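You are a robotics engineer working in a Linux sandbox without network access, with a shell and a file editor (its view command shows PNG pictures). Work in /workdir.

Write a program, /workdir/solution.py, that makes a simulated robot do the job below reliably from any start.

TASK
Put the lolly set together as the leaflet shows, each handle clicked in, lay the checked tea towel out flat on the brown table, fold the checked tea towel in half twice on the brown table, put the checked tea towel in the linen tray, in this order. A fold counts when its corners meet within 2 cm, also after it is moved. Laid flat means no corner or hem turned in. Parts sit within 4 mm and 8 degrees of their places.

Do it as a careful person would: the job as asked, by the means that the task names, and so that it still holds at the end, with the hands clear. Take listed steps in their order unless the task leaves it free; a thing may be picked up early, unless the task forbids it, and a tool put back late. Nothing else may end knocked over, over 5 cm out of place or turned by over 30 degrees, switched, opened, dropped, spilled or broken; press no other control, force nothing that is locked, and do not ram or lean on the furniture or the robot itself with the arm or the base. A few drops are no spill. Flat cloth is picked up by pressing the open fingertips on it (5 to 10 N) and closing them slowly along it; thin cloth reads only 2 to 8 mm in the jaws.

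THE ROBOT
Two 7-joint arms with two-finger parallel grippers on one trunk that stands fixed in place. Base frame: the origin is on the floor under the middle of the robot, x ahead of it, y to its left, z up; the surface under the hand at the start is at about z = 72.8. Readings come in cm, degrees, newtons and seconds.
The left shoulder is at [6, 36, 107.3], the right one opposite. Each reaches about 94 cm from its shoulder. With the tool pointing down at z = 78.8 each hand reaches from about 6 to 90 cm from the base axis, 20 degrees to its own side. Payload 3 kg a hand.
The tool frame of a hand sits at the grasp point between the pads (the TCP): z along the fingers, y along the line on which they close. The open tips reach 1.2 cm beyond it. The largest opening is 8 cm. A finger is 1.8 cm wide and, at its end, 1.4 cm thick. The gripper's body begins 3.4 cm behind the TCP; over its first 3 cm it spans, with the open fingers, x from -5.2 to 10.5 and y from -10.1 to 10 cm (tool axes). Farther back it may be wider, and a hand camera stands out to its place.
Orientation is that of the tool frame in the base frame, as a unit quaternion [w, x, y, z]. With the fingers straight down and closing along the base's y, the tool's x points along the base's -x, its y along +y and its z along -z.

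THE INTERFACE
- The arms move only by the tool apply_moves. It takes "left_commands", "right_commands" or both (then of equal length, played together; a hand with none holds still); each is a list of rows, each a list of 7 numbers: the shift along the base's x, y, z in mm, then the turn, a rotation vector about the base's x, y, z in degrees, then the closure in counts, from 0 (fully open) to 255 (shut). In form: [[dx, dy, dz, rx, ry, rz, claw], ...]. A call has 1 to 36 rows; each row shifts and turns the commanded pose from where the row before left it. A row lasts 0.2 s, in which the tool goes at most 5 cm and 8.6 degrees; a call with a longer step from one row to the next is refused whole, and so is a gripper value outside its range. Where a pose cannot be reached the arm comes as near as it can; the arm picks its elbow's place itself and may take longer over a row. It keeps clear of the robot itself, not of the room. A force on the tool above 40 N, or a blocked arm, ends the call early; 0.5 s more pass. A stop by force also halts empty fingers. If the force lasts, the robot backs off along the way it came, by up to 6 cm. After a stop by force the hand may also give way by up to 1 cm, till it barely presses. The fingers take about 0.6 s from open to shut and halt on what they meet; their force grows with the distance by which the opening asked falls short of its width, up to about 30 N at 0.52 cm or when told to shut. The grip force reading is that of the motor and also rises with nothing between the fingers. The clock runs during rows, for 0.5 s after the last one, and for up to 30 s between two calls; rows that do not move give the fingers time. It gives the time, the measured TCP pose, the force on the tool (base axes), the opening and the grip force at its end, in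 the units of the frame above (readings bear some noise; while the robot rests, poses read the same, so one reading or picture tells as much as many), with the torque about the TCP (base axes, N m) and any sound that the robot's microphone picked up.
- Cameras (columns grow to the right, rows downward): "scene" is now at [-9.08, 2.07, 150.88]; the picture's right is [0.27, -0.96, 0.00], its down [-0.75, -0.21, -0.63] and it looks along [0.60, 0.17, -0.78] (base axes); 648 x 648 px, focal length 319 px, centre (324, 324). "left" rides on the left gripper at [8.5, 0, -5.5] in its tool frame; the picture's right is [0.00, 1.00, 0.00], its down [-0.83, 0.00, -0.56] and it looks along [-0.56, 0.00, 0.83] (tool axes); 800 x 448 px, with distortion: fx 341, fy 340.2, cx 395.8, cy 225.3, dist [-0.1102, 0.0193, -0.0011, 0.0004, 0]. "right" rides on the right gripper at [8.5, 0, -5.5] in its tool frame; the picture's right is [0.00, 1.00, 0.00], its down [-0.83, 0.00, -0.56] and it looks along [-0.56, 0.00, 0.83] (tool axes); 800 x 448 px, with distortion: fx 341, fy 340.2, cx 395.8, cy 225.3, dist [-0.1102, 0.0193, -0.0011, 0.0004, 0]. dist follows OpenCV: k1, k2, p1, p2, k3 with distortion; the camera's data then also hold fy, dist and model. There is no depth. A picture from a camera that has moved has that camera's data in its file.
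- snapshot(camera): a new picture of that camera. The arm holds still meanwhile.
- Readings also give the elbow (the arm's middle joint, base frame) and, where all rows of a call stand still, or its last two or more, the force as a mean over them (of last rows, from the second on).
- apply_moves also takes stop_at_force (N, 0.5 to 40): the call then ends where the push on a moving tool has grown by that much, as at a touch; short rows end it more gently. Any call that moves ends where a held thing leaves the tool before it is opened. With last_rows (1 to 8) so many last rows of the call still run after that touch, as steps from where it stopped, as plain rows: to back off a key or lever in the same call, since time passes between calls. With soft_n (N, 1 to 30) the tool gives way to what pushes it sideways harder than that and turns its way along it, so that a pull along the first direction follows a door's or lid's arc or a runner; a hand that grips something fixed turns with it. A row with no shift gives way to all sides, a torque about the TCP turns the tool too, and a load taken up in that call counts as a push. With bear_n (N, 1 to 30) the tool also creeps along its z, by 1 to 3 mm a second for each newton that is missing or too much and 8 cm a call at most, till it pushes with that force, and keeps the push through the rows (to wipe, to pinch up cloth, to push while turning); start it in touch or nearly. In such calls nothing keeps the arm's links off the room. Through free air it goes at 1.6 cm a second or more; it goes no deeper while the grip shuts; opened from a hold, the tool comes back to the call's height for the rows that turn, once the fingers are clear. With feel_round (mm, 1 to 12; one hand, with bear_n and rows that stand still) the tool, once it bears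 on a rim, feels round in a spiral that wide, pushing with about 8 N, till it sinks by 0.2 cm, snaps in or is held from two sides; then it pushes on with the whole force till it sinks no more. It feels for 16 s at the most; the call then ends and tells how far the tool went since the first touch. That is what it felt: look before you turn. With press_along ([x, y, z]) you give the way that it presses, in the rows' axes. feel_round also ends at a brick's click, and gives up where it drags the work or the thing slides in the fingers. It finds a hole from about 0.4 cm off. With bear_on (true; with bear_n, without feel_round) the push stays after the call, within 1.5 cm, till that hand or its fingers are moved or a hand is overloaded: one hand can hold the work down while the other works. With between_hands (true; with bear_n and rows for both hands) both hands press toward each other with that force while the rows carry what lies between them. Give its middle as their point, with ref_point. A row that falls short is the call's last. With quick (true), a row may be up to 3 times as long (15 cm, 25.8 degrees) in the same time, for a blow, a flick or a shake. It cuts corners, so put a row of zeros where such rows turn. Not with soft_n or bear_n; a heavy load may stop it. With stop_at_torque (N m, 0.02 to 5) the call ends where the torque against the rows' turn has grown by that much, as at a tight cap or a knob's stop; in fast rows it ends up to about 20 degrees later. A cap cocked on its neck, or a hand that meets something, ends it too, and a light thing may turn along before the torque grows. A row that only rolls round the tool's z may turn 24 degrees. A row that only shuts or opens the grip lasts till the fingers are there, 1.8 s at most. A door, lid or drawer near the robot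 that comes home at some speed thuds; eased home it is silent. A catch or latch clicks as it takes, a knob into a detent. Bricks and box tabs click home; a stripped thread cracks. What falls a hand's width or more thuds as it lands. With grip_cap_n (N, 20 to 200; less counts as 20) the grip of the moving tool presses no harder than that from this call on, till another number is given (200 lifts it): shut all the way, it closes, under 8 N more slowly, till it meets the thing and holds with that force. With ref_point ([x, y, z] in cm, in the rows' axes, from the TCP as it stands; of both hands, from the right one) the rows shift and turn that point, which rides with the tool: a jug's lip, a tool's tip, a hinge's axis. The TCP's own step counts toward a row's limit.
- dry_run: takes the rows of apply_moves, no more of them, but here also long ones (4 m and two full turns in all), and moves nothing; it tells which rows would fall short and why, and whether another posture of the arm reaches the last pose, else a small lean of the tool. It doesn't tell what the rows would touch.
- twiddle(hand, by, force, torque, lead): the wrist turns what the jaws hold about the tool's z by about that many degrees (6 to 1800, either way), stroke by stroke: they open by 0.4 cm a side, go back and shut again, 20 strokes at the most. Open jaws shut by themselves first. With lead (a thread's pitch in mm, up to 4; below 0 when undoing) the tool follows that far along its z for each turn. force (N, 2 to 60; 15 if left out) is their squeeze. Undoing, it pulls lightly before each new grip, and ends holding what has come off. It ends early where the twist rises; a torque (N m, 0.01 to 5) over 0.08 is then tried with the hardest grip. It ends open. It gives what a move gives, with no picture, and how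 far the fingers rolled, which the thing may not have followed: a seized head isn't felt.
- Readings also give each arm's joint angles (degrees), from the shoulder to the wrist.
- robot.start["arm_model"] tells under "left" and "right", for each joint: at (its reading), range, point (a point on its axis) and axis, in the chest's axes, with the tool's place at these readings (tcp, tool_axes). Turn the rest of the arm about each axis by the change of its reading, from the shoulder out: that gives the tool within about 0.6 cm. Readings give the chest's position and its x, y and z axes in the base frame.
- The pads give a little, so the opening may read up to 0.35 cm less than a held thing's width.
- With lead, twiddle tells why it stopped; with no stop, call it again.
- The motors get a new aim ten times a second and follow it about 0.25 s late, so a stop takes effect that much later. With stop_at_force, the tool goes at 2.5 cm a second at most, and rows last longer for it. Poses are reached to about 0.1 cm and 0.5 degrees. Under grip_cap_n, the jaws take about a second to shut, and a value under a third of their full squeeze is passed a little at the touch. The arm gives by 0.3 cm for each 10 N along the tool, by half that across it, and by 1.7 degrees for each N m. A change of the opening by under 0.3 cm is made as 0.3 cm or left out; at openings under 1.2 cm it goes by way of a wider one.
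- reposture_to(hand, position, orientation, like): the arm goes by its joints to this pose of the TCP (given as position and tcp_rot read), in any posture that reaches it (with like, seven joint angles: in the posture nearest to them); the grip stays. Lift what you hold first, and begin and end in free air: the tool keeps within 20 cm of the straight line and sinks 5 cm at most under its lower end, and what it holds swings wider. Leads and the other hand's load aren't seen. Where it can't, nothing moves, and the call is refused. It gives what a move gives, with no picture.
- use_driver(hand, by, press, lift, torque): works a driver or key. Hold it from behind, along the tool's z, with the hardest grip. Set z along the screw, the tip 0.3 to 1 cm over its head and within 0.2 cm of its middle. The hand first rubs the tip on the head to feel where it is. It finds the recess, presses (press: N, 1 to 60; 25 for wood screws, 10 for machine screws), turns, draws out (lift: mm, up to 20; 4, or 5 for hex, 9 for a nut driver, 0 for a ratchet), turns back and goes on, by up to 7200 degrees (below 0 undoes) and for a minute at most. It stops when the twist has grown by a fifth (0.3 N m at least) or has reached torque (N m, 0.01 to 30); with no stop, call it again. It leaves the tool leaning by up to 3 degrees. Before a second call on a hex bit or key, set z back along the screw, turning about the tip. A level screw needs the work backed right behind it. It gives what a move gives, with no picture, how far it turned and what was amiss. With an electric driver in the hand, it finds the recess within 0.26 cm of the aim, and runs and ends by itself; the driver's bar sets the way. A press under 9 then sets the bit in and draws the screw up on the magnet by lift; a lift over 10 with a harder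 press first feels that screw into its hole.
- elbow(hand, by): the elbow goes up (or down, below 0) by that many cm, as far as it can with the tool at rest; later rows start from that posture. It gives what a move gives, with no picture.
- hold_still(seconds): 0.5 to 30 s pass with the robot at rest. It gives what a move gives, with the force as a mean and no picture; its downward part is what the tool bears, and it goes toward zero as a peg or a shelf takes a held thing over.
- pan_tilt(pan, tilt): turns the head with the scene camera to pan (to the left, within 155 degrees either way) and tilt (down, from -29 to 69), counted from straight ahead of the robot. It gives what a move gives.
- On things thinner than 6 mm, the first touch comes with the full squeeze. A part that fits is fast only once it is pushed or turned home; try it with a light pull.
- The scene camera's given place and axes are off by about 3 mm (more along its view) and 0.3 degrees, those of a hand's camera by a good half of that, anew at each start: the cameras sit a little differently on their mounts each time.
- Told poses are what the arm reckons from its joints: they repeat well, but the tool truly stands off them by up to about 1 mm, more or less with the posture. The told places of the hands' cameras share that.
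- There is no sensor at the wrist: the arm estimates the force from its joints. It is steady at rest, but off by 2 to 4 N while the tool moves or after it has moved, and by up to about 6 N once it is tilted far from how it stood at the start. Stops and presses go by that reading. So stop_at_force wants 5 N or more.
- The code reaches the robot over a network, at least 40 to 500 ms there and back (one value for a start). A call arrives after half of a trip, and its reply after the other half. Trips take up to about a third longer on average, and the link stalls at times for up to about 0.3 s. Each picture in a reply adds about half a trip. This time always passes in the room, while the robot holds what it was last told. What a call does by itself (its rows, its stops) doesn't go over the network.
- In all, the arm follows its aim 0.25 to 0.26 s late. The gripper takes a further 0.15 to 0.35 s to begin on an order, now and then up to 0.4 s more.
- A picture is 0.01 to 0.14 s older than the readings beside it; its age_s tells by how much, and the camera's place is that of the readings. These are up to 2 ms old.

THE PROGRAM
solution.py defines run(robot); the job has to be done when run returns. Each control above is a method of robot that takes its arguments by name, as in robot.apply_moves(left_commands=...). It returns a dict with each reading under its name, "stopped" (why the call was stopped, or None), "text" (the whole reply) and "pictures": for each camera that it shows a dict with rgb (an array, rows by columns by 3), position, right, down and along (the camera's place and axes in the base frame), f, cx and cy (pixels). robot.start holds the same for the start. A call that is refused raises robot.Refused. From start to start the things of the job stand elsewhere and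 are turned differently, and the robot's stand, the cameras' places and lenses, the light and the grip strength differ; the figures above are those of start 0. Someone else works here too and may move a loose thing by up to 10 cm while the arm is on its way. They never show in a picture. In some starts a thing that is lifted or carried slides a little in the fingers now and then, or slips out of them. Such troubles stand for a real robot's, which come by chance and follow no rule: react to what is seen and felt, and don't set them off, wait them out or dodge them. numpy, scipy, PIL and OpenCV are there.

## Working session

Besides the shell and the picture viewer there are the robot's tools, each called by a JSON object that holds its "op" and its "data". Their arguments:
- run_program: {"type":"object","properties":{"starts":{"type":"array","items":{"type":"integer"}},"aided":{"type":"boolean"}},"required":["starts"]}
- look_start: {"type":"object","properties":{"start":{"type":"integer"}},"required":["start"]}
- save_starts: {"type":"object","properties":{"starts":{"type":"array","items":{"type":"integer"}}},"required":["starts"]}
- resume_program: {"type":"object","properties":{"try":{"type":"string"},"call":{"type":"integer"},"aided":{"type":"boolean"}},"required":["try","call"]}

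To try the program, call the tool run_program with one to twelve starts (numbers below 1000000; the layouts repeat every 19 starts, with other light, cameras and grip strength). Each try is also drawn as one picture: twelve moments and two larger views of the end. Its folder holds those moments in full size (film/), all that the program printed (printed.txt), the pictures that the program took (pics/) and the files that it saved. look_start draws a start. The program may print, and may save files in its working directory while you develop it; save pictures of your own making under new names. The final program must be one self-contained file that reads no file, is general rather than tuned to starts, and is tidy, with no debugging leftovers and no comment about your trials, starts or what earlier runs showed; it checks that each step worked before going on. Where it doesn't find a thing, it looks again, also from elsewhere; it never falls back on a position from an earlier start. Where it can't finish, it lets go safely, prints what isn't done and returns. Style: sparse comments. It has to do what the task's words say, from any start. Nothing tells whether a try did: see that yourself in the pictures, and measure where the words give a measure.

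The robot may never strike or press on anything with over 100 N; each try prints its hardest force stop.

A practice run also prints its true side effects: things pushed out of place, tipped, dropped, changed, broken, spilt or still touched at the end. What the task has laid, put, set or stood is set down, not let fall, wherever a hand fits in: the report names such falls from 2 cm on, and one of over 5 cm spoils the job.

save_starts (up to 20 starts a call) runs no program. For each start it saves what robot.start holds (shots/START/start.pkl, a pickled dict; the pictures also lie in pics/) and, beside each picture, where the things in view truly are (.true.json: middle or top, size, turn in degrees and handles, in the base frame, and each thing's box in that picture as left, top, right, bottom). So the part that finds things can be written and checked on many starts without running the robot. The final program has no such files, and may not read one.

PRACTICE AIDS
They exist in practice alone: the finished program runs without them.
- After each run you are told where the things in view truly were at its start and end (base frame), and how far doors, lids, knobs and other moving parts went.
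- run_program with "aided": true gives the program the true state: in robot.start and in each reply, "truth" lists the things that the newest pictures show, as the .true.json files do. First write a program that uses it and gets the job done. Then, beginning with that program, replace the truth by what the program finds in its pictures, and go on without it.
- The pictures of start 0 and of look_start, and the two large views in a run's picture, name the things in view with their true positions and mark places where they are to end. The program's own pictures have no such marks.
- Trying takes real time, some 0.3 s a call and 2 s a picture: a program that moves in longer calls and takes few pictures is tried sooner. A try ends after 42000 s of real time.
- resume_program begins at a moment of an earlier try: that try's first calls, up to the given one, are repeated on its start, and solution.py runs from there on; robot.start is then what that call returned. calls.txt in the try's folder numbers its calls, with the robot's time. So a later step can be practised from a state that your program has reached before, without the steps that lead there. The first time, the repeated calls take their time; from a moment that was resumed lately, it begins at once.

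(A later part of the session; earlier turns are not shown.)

```bash
cd /workdir; for s in 3 5 12 13 14 15; do echo "== $s"; sed -n '/ASSEMBLED/,$p' runs/098_start$s/log.txt | grep -E "SHEET|TROUBLE|FLIP|stretch|flaps|measured|NO ST" | sed 's/|.*//; s/measured.*sides/sides/; s/np.float64//g; s/ [0-9]*r\]/]/' | cut -c1-125; done
```

```text
== 3
[351 802s] stretch 42 57.29 3.19 False
[356 819s] flaps 22 
[383 880s] SHEET 0.75 51.4 34.9 corners [ 0.42  4.28 10.32  0.42] at [-10.29  -4.16] 14 
[399 922s] SHEET 0.75 51.2 35.0 corners [ 0.64  5.12 10.09  0.94] at [-10.58  -4.26] 13 
[434 1026s] SHEET 0.70 51.4 33.5 corners [ 0.96  1.29 17.2   0.45] at [-15.93  -2.68] 21 
[435 1026s] TROUBLE the towel has not opened out -9.7,-32.3,0.1 -23.8,-22.3,-2.3 -21.5,27.0,-0.0 8.9,14.8,0.1 0.75 tcp
[461 1104s] stretch 42 57.48 3.12 False
[465 1107s] TROUBLE a hand did not get to its goal 2.3,25.6,35.9 7.0,7.5,9.3 9.7,-33.3,36.7 5.9,-18.2,10.3 0.19 tcp [ 2.2 24.
[495 1217s] stretch 42 57.06 6.78 False
[500 1235s] flaps -41 
[505 1242s] TROUBLE a corner of the towel is not where it should be 1.3,15.0,0.3 -20.5,3.6,-0.0 8.1,-30.1,0.9 -6.4,-9.6,-0.0 
== 5
[400 839s] stretch 42 57.31 0.52 False
[405 856s] flaps 32 
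[431 918s] SHEET 0.85 51.4 33.3 corners [1.7  4.99 2.91 0.78] at [-5.36 -1.6 ] 2 
[446 959s] SHEET 0.88 51.4 33.3 corners [1.68 2.72 1.73 1.93] at [-6.15 -1.33] 4 
[453 976s]    NO STANCE [  1.38 -21.87] 0
[497 1085s] SHEET 0.85 52.3 31.4 corners [1.15 0.8  0.97 2.97] at [-3.9   2.97] 7 
[497 1085s] FLIP 0 {'left': (23.0489372253418), 'right': (-23.0489372253418)}
[530 1188s] SHEET 0.70 51.9 27.3 corners [0.96 2.69 1.86 0.67] at [-9.63 -0.68] 1 
[531 1188s] TROUBLE the towel has not opened out -21.2,24.9,0.2 4.2,24.4,1.0 1.0,-26.5,0.2 -22.9,-23.5,0.2 0.71 tcp
[555 1264s] stretch 42 57.45 1.48 False
[560 1280s] flaps 30 
[586 1339s] SHEET 0.91 51.5 34.9 corners [2.6  1.22 1.91 1.9 ] at [-2.69 -0.73] 3 
[601 1385s] SHEET 0.95 51.4 35.5 corners [2.41 1.   1.75 1.84] at [-3.   -0.79] 3 
[607 1399s] sides [52.35 34.97 48.5  34.24] lacks [0.43 0.49 0.88 0.63] 
[618 1429s] SHEET 0.95 51.3 35.5 corners [2.5  1.09 1.74 1.85] at [-3.01 -0.79] 3 
[624 1442s] sides [52.34 35.01 48.48 34.24] lacks [0.3  0.6  0.74 0.61] 
[624 1442s] FLIP 0 {'left': (23.06897117316255), 'right': (-23.06897117316255)}
[656 1540s] SHEET 0.90 51.8 32.5 corners [0.75 0.54 0.83 0.71] at [-4.63  1.77] 9 
[662 1554s] sides [51.62 32.37 50.35 32.68] lacks [ 0.16  0.23 -0.15 -0.24] 
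[662 1554s] FLIP 0 {'left': (22.711690827906107), 'right': (-22.711690827906107)}
[694 1656s] SHEET 0.85 52.7 30.8 corners [1.08 0.95 0.9  1.66] at [-4.86 -1.34] 4 
[701 1673s]    NO STANCE [  4.4  -23.91] 0
[745 1782s] SHEET 0.80 52.7 28.6 corners [0.83 0.69 0.56 1.34] at [-5.72 -0.84] 5 
[745 1782s] FLIP 0 {'left': (23.262407684326174), 'right': (-23.262407684326174)}
[778 1887s] SHEET 0.76 51.9 28.8 corners [0.5  1.51 1.85 0.41] at [-6.38  0.04] 8 
[804 1957s] SHEET 0.73 51.7 28.2 corners [1.05 0.89 1.26 5.86] at [-8.77 -1.4 ] 21 
[804 1957s] FLIP 0 {'left': (22.73610153198242), 'right': (-22.73610153198242)}
[834 2050s] TROUBLE the towel does not come to lie flat -19.6,25.9,0.8 4.7,26.4,-0.0 6.8,-24.7,-0.0 -21.9,-21.7,0.5 0.84 tcp
[859 2131s] stretch 42 57.43 1.67 False
[864 2148s] flaps -29 
[891 2207s] SHEET 0.89 51.7 33.6 corners [2.94 0.75 2.54 0.74] at [-4.04 -0.62] 3 
[906 2251s] SHEET 0.92 52.1 34.1 corners [1.79 0.99 3.22 1.69] at [-4.6  -0.68] 2 
[912 2264s] sides [51.95 33.74 48.85 32.65] lacks [-0.08 -0.1   1.49  0.37] 
[924 2294s] SHEET 0.93 52.1 34.1 corners [1.89 0.85 2.2  1.79] at [-4.65 -0.57] 2 
[930 2307s] sides [51.96 33.53 49.29 32.65] lacks [-0.07 -0.1   1.32  0.24] 
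[930 2307s] FLIP 0 {'left': (22.879971963762557), 'right': (-22.879971963762557)}
[962 2413s] SHEET 0.77 50.6 32.6 corners [3.17 0.78 1.28 3.95] at [-7.82  0.79] 2 
[1004 2531s] SHEET 0.81 51.1 33.7 corners [2.38 1.18 0.97 5.85] at [-4.77  7.06] 3 
[1004 2531s] FLIP 0 {'left': (21.210421993378255), 'right': (-22.43829002380371)}
[1036 2636s] SHEET 0.85 52.1 32.7 corners [2.15 0.87 1.51 1.35] at [-6.31  0.79] 2 
[1077 2741s] SHEET 0.93 51.9 33.6 corners [0.56 0.42 2.6  0.59] at [-6.3   1.91] 2 
[1083 2754s] sides [51.03 31.46 51.82 34.01] lacks [-0.03 -0.82  1.54 -0.12] 
[1083 2754s] FLIP 0 {'left': (22.41299449650791), 'right': (-22.41299449650791)}
[1116 2853s] SHEET 0.78 52.2 30.7 corners [1.   2.55 1.9  1.84] at [-6.8   0.01] 2 
[1156 2960s] TROUBLE the towel does not come to lie flat 8.9,25.9,-0.0 -15.4,26.7,0.3 -26.5,-22.8,-1.2 5.4,-21.9,1.7 0.83 tcp
== 12
[385 919s] stretch 36.82 57.39 -0.36 False
[391 936s] TROUBLE the towel does not lie where it was drawn -4.9,22.2,0.3 -6.6,20.4,0.1 1.9,31.0,0.1 9.9,29.8,1.1 0.22 tcp [
[420 1035s] stretch 39.46 57.34 0.58 False
[425 1053s] flaps -27 
[452 1121s] SHEET 0.74 48.8 35.2 corners [3.27 0.48 0.45 8.39] at [-7.8   2.92] 12 
[468 1175s] SHEET 0.76 49.4 35.3 corners [4.14 0.52 0.61 8.22] at [-7.99  3.78] 9 
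[468 1175s]    NO STANCE [-1.06 20.13] 0
[511 1291s] SHEET 0.79 50.9 35.2 corners [ 2.99  1.01  0.22 11.22] at [-11.64   4.77] 10 
[511 1291s] FLIP 0 {'left': (20.262245487283046), 'right': (-22.355116271972655)}
[544 1404s] SHEET 0.91 51.3 35.5 corners [0.79 2.61 2.57 1.02] at [-3.82 -1.51] 9 
[557 1446s]    NO STANCE [  4.47 -21.48] 0
[565 1470s]    NO STANCE [ -1.53 -21.48] 0
[599 1561s] SHEET 0.79 50.8 31.2 corners [4.6  2.73 0.16 0.14] at [-7.87  0.8 ] 3 
[599 1561s] FLIP 0 {'left': (17.94772267261362), 'right': (-20.562872676392903)}
[632 1671s] SHEET 0.87 51.3 35.8 corners [3.37 0.51 1.   4.82] at [-0.37  1.01] 4 
[666 1778s] SHEET 0.97 51.0 36.6 corners [1.57 1.13 1.17 1.59] at [-1.49  0.2 ] 8 
[676 1804s] FLIP 1 {'left': (22.283649714159438), 'right': (-22.379066848754885)}
[710 1910s] SHEET 0.89 51.5 32.7 corners [0.96 1.08 0.82 1.13] at [-1.98  0.03] 1 
[716 1926s] sides [51.84 32.14 50.58 32.28] lacks [0.28 0.35 0.12 0.09] 
[716 1926s] FLIP 0 {'left': (22.818389732536087), 'right': (-22.818389732536087)}
[747 2024s] TROUBLE the towel does not come to lie flat 4.2,28.6,0.1 -20.6,25.3,0.8 -21.1,-23.8,3.3 8.6,-19.5,0.1 0.79 tcp
[773 2108s] stretch 42 57.33 -0.28 False
[778 2125s] flaps 34 
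[804 2187s] SHEET 0.90 51.2 34.1 corners [0.75 4.2  1.15 1.09] at [-2.94  0.22] 1 
[820 2231s] SHEET 0.92 51.5 34.3 corners [0.98 3.11 1.56 2.42] at [-3.6   0.47] 1 
[826 2247s] sides [51.46 31.8  48.79 34.09] lacks [-0.2   0.45  0.24  0.98] 
[837 2281s] SHEET 0.92 51.5 34.3 corners [0.96 3.12 1.58 2.41] at [-3.59  0.47] 1 
[843 2297s] sides [51.44 31.8  49.15 33.82] lacks [-0.19  0.44  0.09  0.75] 
[843 2297s] FLIP 0 {'left': (22.619876850341385), 'right': (-22.619876850341385)}
[876 2398s] SHEET 0.82 51.2 32.1 corners [2.31 0.82 0.79 1.45] at [-6.65  0.8 ] 0 
[918 2517s] SHEET 0.87 51.2 32.7 corners [2.35 0.89 0.59 2.35] at [-6.86  0.83] 0 
[918 2517s] FLIP 0 {'left': (21.297944770628277), 'right': (-22.484840774536135)}
[951 2624s] SHEET 0.82 52.0 30.7 corners [0.84 2.49 0.71 1.97] at [-4.82  0.66] 1 
[984 2715s] SHEET 0.84 52.2 30.7 corners [0.85 2.56 1.09 1.1 ] at [-3.46 -1.05] 0 
[984 2715s] FLIP 0 {'left': (23.010523223876948), 'right': (-21.520031819812804)}
[1018 2821s] SHEET 0.80 52.1 30.4 corners [0.61 3.31 2.52 0.72] at [-7.25 -0.56] 1 
[1018 2821s]    NO STANCE [ -1.09 -20.36] 0
[1059 2930s] TROUBLE the towel does not come to lie flat -25.1,23.9,-0.4 1.6,24.0,0.4 -2.0,-27.5,0.1 -25.6,-26.4,-0.8 0.84 tc
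== 13
[352 760s] stretch 42 57.4 1.97 False
[357 777s] flaps 24 
[383 835s] SHEET 0.88 51.9 33.9 corners [0.59 3.16 4.37 1.08] at [-1.71 -0.31] 2 
[399 878s] SHEET 0.87 51.7 34.1 corners [0.4  3.76 3.94 1.5 ] at [-1.97 -0.54] 1 
[399 878s]    NO STANCE [  5.16 -20.15] 0
[407 898s]    NO STANCE [ -0.84 -20.15] 0
[434 962s] SHEET 0.87 51.7 33.1 corners [0.69 0.74 2.18 2.12] at [-3.37 -0.07] 1 
[434 962s] FLIP 0 {'left': (22.73827781677246), 'right': (-22.73827781677246)}
[467 1062s] SHEET 0.78 51.5 30.8 corners [0.54 1.59 2.72 0.76] at [-6.02 -0.6 ] 2 
[467 1062s]    NO STANCE [  2.92 -21.62] 0
[519 1199s] SHEET 0.81 52.6 29.4 corners [1.69 1.58 2.15 0.14] at [-6.27 -0.25] 1 
[519 1199s] FLIP 0 {'left': (22.95327290703253), 'right': (-23.118429135840785)}
[551 1298s] SHEET 0.95 51.8 35.3 corners [1.37 1.15 1.04 1.18] at [0.9  0.15] 5 
[585 1385s] SHEET 0.95 51.9 35.3 corners [1.34 1.3  0.84 1.4 ] at [0.97 0.32] 4 
[591 1400s] sides [50.58 35.79 50.34 33.89] lacks [-0.02 -0.07  0.38  0.29] 
[599 1420s] FLIP 2 {'left': (22.191727912941335), 'right': (-22.191727912941335)}
[633 1522s] SHEET 0.89 51.9 32.7 corners [2.27 0.38 1.2  0.61] at [0.57 1.35] 6 
[639 1538s] sides [52.03 32.07 50.02 31.77] lacks [ 1.88 -0.08 -0.   -0.4 ] 
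[648 1560s] TROUBLE the towel does not come to lie flat 20.4,-20.2,0.7 -7.8,-22.0,0.3 -11.7,29.6,0.1 13.9,28.1,-0.0 0.9 tcp
[674 1638s] stretch 42 57.48 1.75 False
[679 1655s] flaps 27 
[705 1712s] SHEET 0.88 52.0 33.9 corners [2.69 1.08 1.27 2.58] at [-1.    0.34] 5 
[721 1752s] SHEET 0.91 52.3 34.2 corners [2.21 0.83 1.76 2.77] at [-1.1  0.7] 5 
[731 1779s]    NO STANCE [  9.42 -22.32] 0
[739 1799s]    NO STANCE [  3.42 -22.32] 0
[766 1863s] SHEET 0.91 52.2 33.1 corners [1.91 0.41 1.56 1.4 ] at [-1.45  0.71] 5 
[768 1869s] FLIP 0 {'left': (22.43965701607958), 'right': (-23.00857009887695)}
[800 1971s] SHEET 0.84 51.9 33.0 corners [2.22 0.74 0.34 2.7 ] at [-2.71  1.85] 2 
[833 2053s] SHEET 0.94 52.3 33.9 corners [0.54 0.77 0.74 1.3 ] at [-2.15  1.88] 4 
[846 2087s] FLIP 1 {'left': (23.026634597778322), 'right': (-23.026634597778322)}
[880 2191s] SHEET 0.84 52.1 32.7 corners [1.04 0.64 0.63 3.82] at [-2.03 -0.42] 3 
[905 2252s] SHEET 0.84 52.3 30.3 corners [0.76 0.5  0.49 1.76] at [-1.04 -0.31] 3 
[905 2252s] FLIP 0 {'left': (23.033693695068358), 'right': (-23.033693695068358)}
[937 2355s] SHEET 0.82 52.2 30.9 corners [1.29 0.96 0.81 3.31] at [-0.89  0.25] 5 
[944 2372s]    NO STANCE [  7.74 -22.58] 0
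[986 2473s] TROUBLE the towel does not come to lie flat -15.0,-24.6,2.7 7.7,-27.8,1.4 9.1,23.7,-0.0 -9.0,24.9,0.1 0.76 tcp
[1012 2550s] stretch 42 57.38 1.62 False
[1017 2567s] flaps 27 
[1042 2628s] SHEET 0.89 52.3 33.6 corners [0.55 3.35 0.88 1.68] at [-0.79 -0.45] 3 
[1058 2679s] SHEET 0.92 52.1 34.2 corners [0.92 1.34 0.93 2.85] at [-1.24  0.26] 5 
[1067 2704s]    NO STANCE [  8.44 -22.15] 0
[1075 2724s]    NO STANCE [  2.44 -22.15] 0
[1103 2792s] SHEET 0.89 52.5 32.2 corners [0.85 1.6  0.75 2.21] at [-2.21  0.34] 6 
[1105 2798s] FLIP 0 {'left': (23.144783401489253), 'right': (-23.009441771274417)}
[1137 2897s] SHEET 0.70 52.2 27.2 corners [1.53 1.16 1.14 1.46] at [-6.9   0.48] 0 
[1138 2897s] TROUBLE the towel has not opened out 4.0,-26.1,-0.0 -20.6,-23.6,0.3 -20.6,24.4,0.7 2.9,25.3,-0.0 0.7 tcp
== 14
[384 776s] stretch 42 57.28 0.4 False
[389 792s] flaps -26 
[415 862s] SHEET 0.75 49.4 33.5 corners [5.36 1.03 0.55 7.4 ] at [-6.07  2.56] 10 
[431 916s] SHEET 0.77 49.1 35.5 corners [6.07 1.6  0.32 7.91] at [-6.53  2.75] 6 
[457 986s] SHEET 0.66 43.2 32.8 corners [5.2  2.93 0.08 8.66] at [-7.78 15.26] 3 
[458 986s] TROUBLE the towel has not opened out -24.3,-7.4,-2.5 9.4,-2.1,0.0 2.4,29.2,0.0 -4.2,28.4,0.0 0.66 tcp
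[482 1059s] stretch 42 57.46 0.08 False
[487 1076s] flaps -33 
[513 1136s] SHEET 0.96 51.7 36.0 corners [0.36 3.   2.29 1.91] at [-1.73 -0.31] 2 
[529 1181s] SHEET 0.99 51.7 36.6 corners [0.73 2.41 1.94 2.1 ] at [-2.25  0.11] 1 
[535 1195s] sides [51.86 34.92 47.77 36.06] lacks [ 0.09  1.69 -0.15  0.75] 
[554 1245s] SHEET 1.01 52.1 36.4 corners [0.33 1.92 1.62 1.73] at [-2.28 -0.34] 1 
[560 1260s] sides [51.72 35.17 49.67 36.38] lacks [0.14 1.5  0.19 0.73] 
[560 1260s] FLIP 0 {'left': (22.759095012060733), 'right': (-22.75500471048657)}
[592 1360s] SHEET 0.92 52.0 33.1 corners [0.72 0.98 0.79 0.81] at [-4.89 -0.05] 2 
[598 1374s] sides [51.66 32.23 51.07 32.01] lacks [ 0.29  0.34 -0.01 -0.47] 
[598 1374s] FLIP 0 {'left': (22.730750261664763), 'right': (-22.730750261664763)}
[631 1474s] SHEET 0.86 52.8 31.4 corners [0.96 1.02 0.89 2.03] at [-6.5   0.41] 0 
[665 1557s] SHEET 0.91 52.4 32.2 corners [0.95 0.71 0.21 1.04] at [-6.9  0.2] 0 
[667 1562s] FLIP 0 {'left': (23.099998855590822), 'right': (-23.099998855590822)}
[701 1659s] SHEET 0.88 52.4 33.7 corners [0.43 2.27 3.18 1.18] at [-5.33 -1.04] 9 
[701 1659s]    NO STANCE [  2.94 -21.83] 0
[752 1786s] SHEET 0.91 52.4 34.8 corners [0.76 0.95 6.23 1.11] at [-7.81 -0.87] 9 
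[752 1786s] FLIP 0 {'left': (23.09610977172851), 'right': (-23.09610977172851)}
[783 1884s] TROUBLE the towel does not come to lie flat -19.3,-23.0,2.1 7.1,-26.5,0.2 10.7,24.9,0.0 -13.9,25.7,1.0 0.83 tcp
[808 1959s] stretch 42 57.47 -1.82 False
[813 1975s] flaps 30 
[838 2031s] SHEET 0.90 52.0 34.0 corners [1.02 2.95 1.89 2.45] at [-3.11 -0.08] 0 
[854 2070s] SHEET 0.93 52.4 34.4 corners [1.17 1.6  1.96 3.16] at [-3.64 -0.05] 1 
[860 2085s] sides [51.68 32.28 47.13 34.19] lacks [-0.    0.01  0.24  0.94] 
[871 2115s] SHEET 0.93 52.4 34.5 corners [1.22 1.58 2.03 2.91] at [-3.71 -0.07] 1 
[877 2130s] sides [52.   32.23 47.13 33.88] lacks [0.03 0.1  0.35 0.81] 
[877 2130s] FLIP 0 {'left': (22.897689723689147), 'right': (-22.897689723689147)}
[886 2154s] TROUBLE the towel is not in the right hand -20.6,-24.1,0.0 7.9,-24.5,0.3 8.1,26.0,0.7 -18.2,24.9,0.0 0.83 tcp
== 15
[396 915s] stretch 42 55.73 6.71 True
[401 933s] flaps -28 
[406 942s] TROUBLE a corner of the towel is not where it should be -10.4,-13.7,0.1 10.6,-24.9,0.1 -5.9,18.1,0.1 4.7,25.8,5.1 
[438 1044s] stretch 42 57.34 0.78 False
[443 1062s] flaps 31 
[470 1121s] SHEET 0.99 52.2 36.1 corners [0.59 2.08 1.07 1.28] at [-2.43  0.96] 3 
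[486 1165s] SHEET 1.01 52.2 36.5 corners [0.72 1.29 1.14 2.32] at [-2.96  1.25] 1 
[492 1181s] sides [51.66 35.31 49.61 36.36] lacks [0.25 0.68 0.26 0.72] 
[503 1215s] SHEET 1.01 52.2 36.5 corners [0.7  1.29 1.15 1.91] at [-2.96  1.25] 1 
[509 1230s] sides [51.64 35.32 49.64 36.36] lacks [0.23 0.67 0.24 0.5 ] 
[509 1230s] FLIP 0 {'left': (22.71954056070827), 'right': (-22.71954056070827)}
[541 1337s] SHEET 0.93 52.2 33.6 corners [1.   1.59 0.75 1.15] at [-4.55 -1.25] 8 
[581 1452s] SHEET 0.92 52.4 33.1 corners [1.01 1.27 1.06 1.14] at [-4.89 -0.81] 8 
[586 1466s] FLIP 0 {'left': (23.094648742675783), 'right': (-23.094648742675783)}
[618 1572s] SHEET 0.96 52.7 34.8 corners [2.24 1.23 1.13 3.38] at [-2.91 -0.19] 0 
[624 1587s] sides [52.63 32.96 50.03 31.78] lacks [0.47 0.02 0.06 2.07] 
[635 1621s] SHEET 0.96 52.7 34.7 corners [2.25 1.13 1.09 2.53] at [-2.91 -0.14] 0 
[641 1636s] sides [52.66 32.97 50.1  31.74] lacks [ 0.38 -0.01  0.07 -0.08] 
[641 1636s] FLIP 0 {'left': (23.22779396537633), 'right': (-23.22779396537633)}
[673 1746s] SHEET 0.79 52.7 30.8 corners [0.37 2.67 2.48 0.75] at [-7.45 -0.77] 2 
[673 1746s]    NO STANCE [ -0.63 -21.88] 0
[722 1874s] TROUBLE the towel does not come to lie flat -1.4,-27.8,0.2 -20.7,-19.7,0.2 -24.5,25.3,-2.8 3.2,23.2,0.2 0.86 tcp
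[748 1966s] stretch 42 56.88 5.82 False
[753 1983s] flaps 22 
[779 2050s] SHEET 0.75 52.2 33.9 corners [1.88 5.59 9.19 0.18] at [-7.84 -3.55] 13 
[795 2093s] SHEET 0.76 51.8 35.5 corners [1.03 5.88 9.65 0.69] at [-8.7  -4.07] 11 
[802 2113s]    NO STANCE [ -7.51 -22.12] 0
[848 2245s] SHEET 0.71 56.3 30.6 corners [ 8.41 12.92  2.72  0.21] at [-11.37 -10.6 ] 6 
[848 2245s] FLIP 0 {'left': (15.351340548334543), 'right': (-9.034984912330362)}
[858 2271s] TROUBLE the towel is not in the right hand -12.9,-39.6,0.1 -29.1,-28.0,-17.6 -24.0,19.9,-0.6 1.9,4.8,2.0 0.7 tcp
```

```bash
cd /workdir; ls; wc -l src/*; ls dev | head -100; ls tries 2>/dev/null | tail -20
```

```text
dev
old
pics
runs
shots
solution.py
src
start0
   274 src/00_core.py
    44 src/01_dev.py
   138 src/05_rig.py
   169 src/10_vision.py
    82 src/12_models.py
    90 src/14_fit.py
   208 src/16_world.py
   294 src/18_room.py
    85 src/20_grasps.py
   441 src/22_lolly.py
   104 src/30_cloth.py
   340 src/32_towel.py
   106 src/33_flat.py
   103 src/34_fold.py
   176 src/35_rim.py
    45 src/36_stow.py
    45 src/90_run.py
     7 src/95_dev.py
  2751 total
a.png
b.png
build.sh
bx.sh
col.pkl
ctx.py
e.py
ed.py
fake.py
fk2.py
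hm.py
l.sh
last.sh
lay.pkl
lib.py
ll.sh
m1.py
m10.py
m11.py
m12.py
m13.py
m14.py
m15.py
m16.py
m17.py
m18.py
m19.py
m2.py
m20.py
m21.py
m22.py
m23.py
m24.py
m25.py
m26.py
m3.py
m4.py
m5.py
m6.py
m7.py
m8.py
m9.py
mont.py
par.sh
pk.sh
pv.py
sh.sh
tools.py
v.py
v2.py
v3.py
v4.py
w1.py
w2.py
w3.py
w4.py
w5.py
w6.py
w7.py
x1.py
x10.py
x11.py
x12.py
x13.py
x14.py
x2.py
x20.py
x21.py
x22.py
x23.py
x23b.py
x24.py
x25.py
x25b.py
x26.py
x27.py
x3.py
x4.py
x5.py
x6.py
x7.py
x8.py
x9.py
xe.py
xg.py
xg0.py
xh.py
xh0.py
xh1.py
xi.py
xi0.py
xi1.py
xj.py
xj1.py
xm.py
xt.py
xu.py
z.py
zh.sh
zz.sh
```

```bash
cd /workdir; cat src/32_towel.py
```

```text
# ---------------------------------------------------------------- handling the towel

class Stance:
    """How a hand stands on the towel to pinch up a ridge."""

    def __init__(self, cost, tool, joints, turn):
        self.cost, self.tool, self.joints, self.turn = cost, tool, joints, turn


class Towel:
    """Moves of the hands on the towel, about a clear site on the table.

    A grip is a spot, the way that the pinched ridge runs from it and the opening of the jaws.
    """

    ROLL_ROOM = 80

    def __init__(self, room):
        self.room, self.rig = room, room.rig
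        self.site = room.towel_site()
        self.edge = -(inverse(room.table.pose) @ self.site)[0, 3]
        self.near = max(self.edge + 3, -2 - SHORT / 2)
        self.centre = float(np.clip(-self.site[1, 3], -8, 8))
        self.held = {}

    def at(self, ahead, left, height=0.0):
        return apply(self.site, [ahead, left, height])

    def way(self, ahead, left, up=0.0):
        return self.site[:3, :3] @ unit([ahead, left, up])

    def tips(self, hand):
        return backed(self.rig.pose(hand), -TIP)[:3, 3]

    def overview(self):
        self.room.park()
        for turn in (0, 25, -25):
            self.rig.turn_head(bearing(self.at(9, 0)) + turn, 50)
            picture = self.rig.look("scene")
            self.room.heap = find_heap(picture, self.room.table)
            with contextlib.suppress(Failure):
                return Outline(self.room, picture)
        raise Failure("the towel is not on the table")

    def close_view(self, hand, target, inward, distance, height=0.2):
        stances = self.stances(hand, target + 2 * inward, inward, 6.0)
        yaw = bearing(inward) + (stances[0].turn if stances else 0)
        pictures = self.room.look_at(hand, target + 0.2 * distance * heading(yaw), distance, [yaw], lean=-18)
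        if not pictures:
            raise Failure(f"the {hand} camera cannot be brought over the towel")
        return Outline(self.room, pictures[0], height)

    def stances(self, hand, spot, ridge, width, stroke=0 * X):
        room, arm, options = self.room, self.rig.arms[hand], list(itertools.product((0, 180), (0, 12, -12, 24, -24, 35, -35)))
        tools = [backed(down(spot, bearing(ridge) + turn, lean), TIP) for turn, lean in options]
        tools = [shifted(tool, (room.z - fingers(tool, width)[0].lowest) * Z) for tool in tools]
        joints, slack = arm.solve(tools)
        for shift in (6 * Z, stroke, stroke + 6 * Z)[:3 if stroke.any() else 1]:
            slack = np.minimum(slack, arm.solve([shifted(tool, shift) for tool in tools], joints)[1])
        points, found = room.obstacles(), []
        for (turn, lean), tool, q, spare in zip(options, tools, joints, slack):
            if spare > 4:
                parts = hand_parts(shifted(tool, stroke), width) * int(stroke.any()) + hand_parts(tool, width)
                free = min(clearance(parts, points), room.arm_room(hand, q, points), parts[-1].lowest - room.z - 1)
                cost = abs(lean) / 40 + turn / 900 + max(20 - spare, 0) / 20 + max(self.ROLL_ROOM - arm.roll_room(q), 0) / 50
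                found.append(Stance(cost + tightness(free, 1.0), tool, q, turn))
        return sorted((s for s in found if s.cost < np.inf), key=lambda s: s.cost)

    def together(self, choices):
        """The cost of the stances, one for each hand, that go together best, and those stances."""
        best = np.inf, None
        for stances in itertools.product(*choices.values()):
            cost, plan = sum(s.cost for s in stances), dict(zip(choices, stances))
            if cost < best[0]:
                cost += tightness(self.room.room_between({h: plan[h].joints if h in plan else self.rig.joints(h) for h in HANDS}), 4.0)
                best = min(best, (cost, plan), key=lambda b: b[0])
        return best

    def pinch_plan(self, grips):
        return self.together({hand: self.stances(hand, *grip) for hand, grip in grips.items()})

    def touch(self, plan, widths):
        room, rig = self.room, self.rig
        if not plan:
            raise Failure("the hands cannot get at the towel")
        rig.asked.update(zip(plan, widths))
        room.travel({h: shifted(s.tool, 5 * Z) for h, s in plan.items()}, {h: s.joints for h, s in plan.items()})
        rig.move_both({h: shifted(s.tool, 1.3 * Z) for h, s in plan.items()}, speed=0.5, settle=0, stop_at_force=7)
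        for hand, stance in plan.items():
            rig.probe(hand, shifted(stance.tool, -0.6 * Z), 0.16, 6)

    def pinch(self, grips):
        rig, (_, plan) = self.rig, self.pinch_plan(grips)
        self.touch(plan, [grip[2] for grip in grips.values()])
        touched = np.array([rig.place(h)[2] - s.tool[2, 3] for h, s in plan.items()])  #D
        rows = {hand: [] for hand in plan}
        for share, hand in itertools.product([1, 1, *np.linspace(1, 0, int(2 * max(rig.asked[h] for h in plan)) + 2), 0, 0], plan):
            rig.asked[hand] = share * grips[hand][2]
            rows[hand].append(rig.row(hand))
        if rig.send(rows, bear_n=5, press_along=[0, 0, -1]):
            log("   SPIKE", rig.state["stopped"][:80])  #D
            rig.grip(plan, 0.0)
        rig.move_both({hand: shifted(rig.pose(hand), 0.8 * Z) for hand in plan})
        log("pinch", *plan, "w", np.array([g[2] for g in grips.values()]), "touch", touched, "lean", [(round(angle_between(s.tool[:3, 2], -Z)), s.turn) for s in plan.values()], [rig.opening(h) for h in plan])  #D
        self.held.update({hand: stance.turn for hand, stance in plan.items()})
        self.check_holds()

    def check_holds(self):
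        lost = [hand for hand in self.held if self.rig.opening(hand) < 0.06]
        for hand in lost:
            del self.held[hand]
        if lost:
            raise Failure(f"the towel is not in the {lost[0]} hand")

    def holds(self, hand, point, ridge, last):
        """Stances that bring the fingertips to a point, those first in which the tool leans and turns least."""
        room, arm = self.room, self.rig.arms[hand]
        wished = down(point, bearing(ridge), 90 - angle_between(ridge, Z)) @ frame(R=rot(Z, last.turn))
        hinge = np.cross(point - arm.shoulder, Z)
        turns = np.array(list(itertools.product((0, 12, 25, 40, 55, 70, -15, -30, -45), (0, 25, -25, 55, -55, 95, -95, 140, -140))))
        tools = [backed(frame(point, rot(hinge, tilt) @ rot(Z, spin) @ wished[:3, :3]), TIP) for tilt, spin in turns]
        tools = [shifted(t, max(0.0, point[2] - min(f.lowest for f in fingers(t, 1.0))) * Z) for t in tools]
        joints, slack = arm.solve(tools, last.joints)
        if (slack > 3).mean() < 0.2:
            joints, slack = arm.solve(tools)
        costs = np.abs(turns) @ [1, 1.2] + 2 * np.maximum(16 - slack, 0) + np.maximum(np.abs(joints - last.joints).max(1) - 110, 0)
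        points = room.obstacles()
        for k in np.argsort(costs):
            parts = hand_parts(tools[k], 1.0)
            if slack[k] > 3 and min(clearance(parts, points), room.arm_room(hand, joints[k], points), parts[-1].lowest - room.z) > 0.3:
                yield Stance(costs[k] / 40, tools[k], joints[k], last.turn)

    def track(self, ways, plan):
        """Costs and stances along ways, whose stops are points for the fingertips with the way that the pinched ridge is to run."""
        for stops in zip(*ways.values()):
            cost, plan = self.together({h: itertools.islice(self.holds(h, *stop, plan[h]), 9) for h, stop in zip(ways, stops)})
            if plan is None:
                raise Failure("the arms cannot take the towel where it should go")
            yield cost, plan

    def carry(self, ways, speed=3.0, smooth=6, **options):
        track = list(self.track(ways, {h: Stance(0, self.rig.pose(h), self.rig.joints(h), self.held[h]) for h in ways}))
        goals = {hand: [plan[hand].tool for _, plan in track] for hand in ways}
        stopped = self.rig.move_both(goals, speed=speed, smooth=smooth, **options)
        self.check_holds()
        if not (stopped and options):
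            self.room.check(stopped, {})
            self.room.go({hand: poses[-1] for hand, poses in goals.items() if not self.rig.is_at(hand, poses[-1])})

    def release(self, hands, width=6.0):
        hands = list(hands)
        self.rig.grip(hands, width, wait=3)
        for hand in hands:
            self.held.pop(hand, None)
        self.room.go({hand: shifted(backed(self.rig.pose(hand), 2), 4 * Z) for hand in hands}, speed=1.5)

    def put_down(self):
        """Lowers onto the table whatever the hands still hold of the towel."""
        for ahead in (4, 0, 8):
            with contextlib.suppress(Failure):
                self.check_holds()
                if self.held:
                    lefts = {h: -8 + 9 * SIDE[h] * (len(self.held) - 1) for h in self.held}
                    self.room.park(set(HANDS) - set(self.held))
                    self.carry({h: [(self.at(ahead, left, height), self.way(0, -SIDE[h]))
                                    for height in (max(self.tips(h)[2] - self.room.z, 38), 4)] for h, left in lefts.items()}, speed=2.0)
                break
        self.release(self.held) if self.held else None

    def middle_grips(self, corners, width, depth):
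        """Both ways to give the hands the middles of two opposite sides."""
        ends = (corners[::2] + corners[1::2]) / 2
        line = unit(ends[1] - ends[0])
        grips = [(ends[0] + depth * line, line, width), (ends[1] - depth * line, -line, width)]
        return [dict(zip(HANDS, order)) for order in (grips, grips[::-1])]

    def measure(self, corners, height=0.2):
        """Looks closely at the corners, two with each hand; returns where they are and how much each lacks of its tip."""
        self.room.park()
        grips = min(self.middle_grips(corners, 6.0, 0.0), key=lambda g: self.pinch_plan(g)[0])
        found, lacks, inwards = corners.copy(), np.zeros(4), inwards_of(corners)
        for hand, (middle, line, _) in grips.items():
            self.room.park([OTHER[hand]])
            outline = self.close_view(hand, middle, line, 0.55 * norm(corners[0] - corners[1]), height)
            for k in np.argsort(norm(corners - middle))[:2]:
                found[k] = outline.square(outline.corner_like(corners[k], inwards[k], 6.0).tip, inwards[k])
                lacks[k] = -outline.reach(found[k], inwards[k])
        true(self, f"measured {' '.join('%.1f,%.1f' % tuple(p[:2]) for p in apply(inverse(self.site), found))} sides {sides_of(found)} lacks {lacks} |")  #D
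        return found, lacks


class Spreading(Towel):
    """Lets gravity find the corners, then lays the towel down by one long edge."""

    @property
    def apart(self):
        return norm(self.tips("left") - self.tips("right"))

    @property
    def pull(self):
        return (self.rig.force("right") - self.rig.force("left")) @ self.way(0, 1) / 2

    def spread(self):
        """Returns the corners of the towel once it lies flat."""
        for _ in range(PAR.get("spreads", 5)):
            try:
                self.unfold(self.overview())
                self.lay_out()
                return Flattening(self.room).flatten()
            except Failure as trouble:
                true(self, f"TROUBLE {trouble}")  #D
                self.put_down()
        raise Failure("the towel does not come to lie flat")

    def take_corner(self, hand, tip, inward, within):
        for depth in (1.6, 2.0, 2.6):
            outline = self.close_view(hand, tip, inward, 18 + within)
            corner = outline.corner_like(tip, inward, within)
            true(self, f"corner {hand} {apply(inverse(self.site), corner.tip)[:2]} {bearing(corner.inward):.0f} angle {corner.angle:.0f} off {norm(corner.tip - tip):.1f} |", None)  #D
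            spot, width = outline.span(corner, depth)
            others = set(self.held)
            try:
                return self.pinch({hand: (spot, corner.inward, min(width + 1.2, OPEN))})
            except Failure:
                if set(self.held) != others:
                    raise
                tip, inward = corner.tip, corner.inward
                self.room.go({hand: self.room.raised(self.rig.pose(hand), 7)})
        raise Failure(f"the {hand} hand gets no hold of the towel")

    def unfold(self, outline):
        hand = self.take_any(outline)
        for _ in range(7):
            length = self.take_lowest(hand)
            hand = OTHER[hand]
            if length > 44 and self.stretch() > DIAGONAL - 7:
                hand = self.show_flaps()
                self.release([hand])
                self.take_corner(hand, self.at(self.edge + 5, self.centre / 2 + 10.5 * SIDE[hand]), self.way(1, 0), 9.0)
                return
        raise Failure("the towel does not come open")

    def take_any(self, outline):
        plans = [(self.pinch_plan({hand: (c.tip + 2 * c.inward, c.inward, OPEN)})[0] + abs(c.angle - 80) / 60, hand, c)
                 for c in outline.corners(150) for hand in HANDS]
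        for _, hand, corner in sorted(plans, key=lambda plan: plan[0])[:3]:
            with contextlib.suppress(Failure):
                self.room.park([OTHER[hand]])
                self.take_corner(hand, corner.tip, corner.inward, 7.0)
                return hand
        raise Failure("no corner of the towel can be taken")

    def take_lowest(self, hand):
        """Hangs the towel from one hand, trails its lowest corner on the table and takes that with the other.

        Returns how long the towel hung down.
        """
        other, side = OTHER[hand], SIDE[hand]
        inward = self.way(0, -side)
        if other in self.held:
            self.carry({h: [(self.at(0, self.centre + 14 * SIDE[h], 20 if h == hand else 10), self.way(0, -SIDE[h]))] for h in HANDS})
            self.release([other])
        self.room.park([other])
        feet = [self.at(0, self.centre + side * left) for left in range(-14, 12, 2)]
        foot = next((f for f in feet if self.rig.arms[hand].span(f) < 80), feet[-1])
        self.carry({hand: [(at_height(self.rig.place(hand), self.room.z + 36), inward), (foot + (DIAGONAL + 3) * Z, inward)]})
        length = self.hanging_length(hand)
        true(self, f"hang {length:.1f} |", None)  #D
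        self.carry({hand: [(foot - way * inward + max(length + height, 14) * Z, inward)
                           for way, height in ((0, 1), (28, -13), (42, -24))]}, speed=2.2)
        rim = Outline(self.room, self.rig.look("scene")).points
        self.take_corner(other, rim[np.argmax(rim @ inward)], -inward, 8.0)
        return length

    def hanging_length(self, hand):
        picture, top = self.rig.look("scene"), self.rig.place(hand)
        try:
            rim = Outline(self.room, picture).points
        except Failure:
            return DIAGONAL / 2
        heights = picture.on_plane(picture.project(rim), top, unit(at_height(top - picture.eye, 0)))[:, 2]
        return float(np.clip(top[2] - TIP - heights.min(), DIAGONAL / 2, DIAGONAL - 1))

    def diagonal(self, *stops):
        return {h: [(self.at(ahead, self.centre / 2 + SIDE[h] * half, height), self.way(0, -SIDE[h])) for ahead, half, height in stops]
                for h in HANDS}

    def stretch(self):
        """Pulls the towel taut between the hands; returns their distance."""
        half = min(self.apart / 2, 21)
        self.carry(self.diagonal((0, half - 2, 28), (13, half, 37)))
        for _ in range(3):
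            self.carry(self.diagonal((13, DIAGONAL / 2 - 2.5, 35)), stop_at_force=9)
            if not self.rig.state["stopped"] or self.pull > 2.5:
                break
        log("stretch", 2 * half, self.apart, self.pull, bool(self.rig.state["stopped"]))  #D
        return self.apart

    def show_flaps(self):
        """Draws the free corners of the diagonally held towel over the table's rim; returns the hand next to the upper one."""
        self.carry(self.diagonal((self.edge - 6, 27.5, 35)), speed=2.0)
        self.rig.rest(1.5)
        self.carry(self.diagonal((self.edge - 6, 27.5, 20)), speed=2.0, smooth=2)
        self.carry(self.diagonal((self.edge + 25, 27, 13), (self.edge + 31, 25.5, 7)), speed=2.0, smooth=3)
        return self.upper_flap(Outline(self.room, self.rig.look("scene")))

    def upper_flap(self, outline):
        """Tells the upper flap by the slant of the stripes beyond the notch between the two free corners."""
        lanes = np.array([[self.at(self.edge + ahead, self.centre / 2 + left) for ahead in range(1, 25)] for left in range(-18, 19)])
        starts = np.cumprod(~outline.covers(lanes[:, :-1]), axis=1).sum(1)
        k = np.argmax(starts - np.maximum(np.minimum.accumulate(starts), np.minimum.accumulate(starts[::-1])[::-1])
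                      - np.abs(np.arange(-18, 19)) / 8)
        notch = lanes[k, starts[k]]
        slant = wrap(outline.weave(notch + 7 * self.way(1, 0), 7) - bearing(self.way(1, 0)), 90)
        true(self, f"flaps {slant:.0f} |", None)  #D
        return "right" if slant < 0 else "left"

    def long_edge(self, *stops):
        return {h: [(self.at(ahead, SIDE[h] * (LONG / 2 - slack), height), self.way(1, -SIDE[h])) for ahead, slack, height in stops]
                for h in HANDS}

    def lay_out(self):
        """Hangs the towel from its long edge and draws it onto the site from behind."""
        self.carry(self.long_edge((-3, 6, 25), (18, 4, SHORT + 3)))
        slack = self.tauten()
        self.carry(self.long_edge((22, slack, SHORT + 0.5)), smooth=2)
        self.rig.rest(1.0)
        self.carry(self.long_edge((14, slack, SHORT - 5), (self.near + 5, slack, 5), (self.near, slack + 0.3, 0.6)), speed=3.0, smooth=3)
        self.release(HANDS)

    def tauten(self):
        """Draws the held long edge straight without stretching it; returns how far each hand is to stay inside its end."""
        for _ in range(int((LONG - 2.4 - self.apart) / 0.8)):
            self.rig.move_both({h: shifted(self.rig.pose(h), 0.4 * self.way(0, SIDE[h])) for h in HANDS}, settle=2)
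            if self.pull > 4.5:
                break
        log("   taut", self.apart, self.pull)  #D
        return (LONG - self.apart) / 2 + max(self.pull - 1.5, 0) / 8
```

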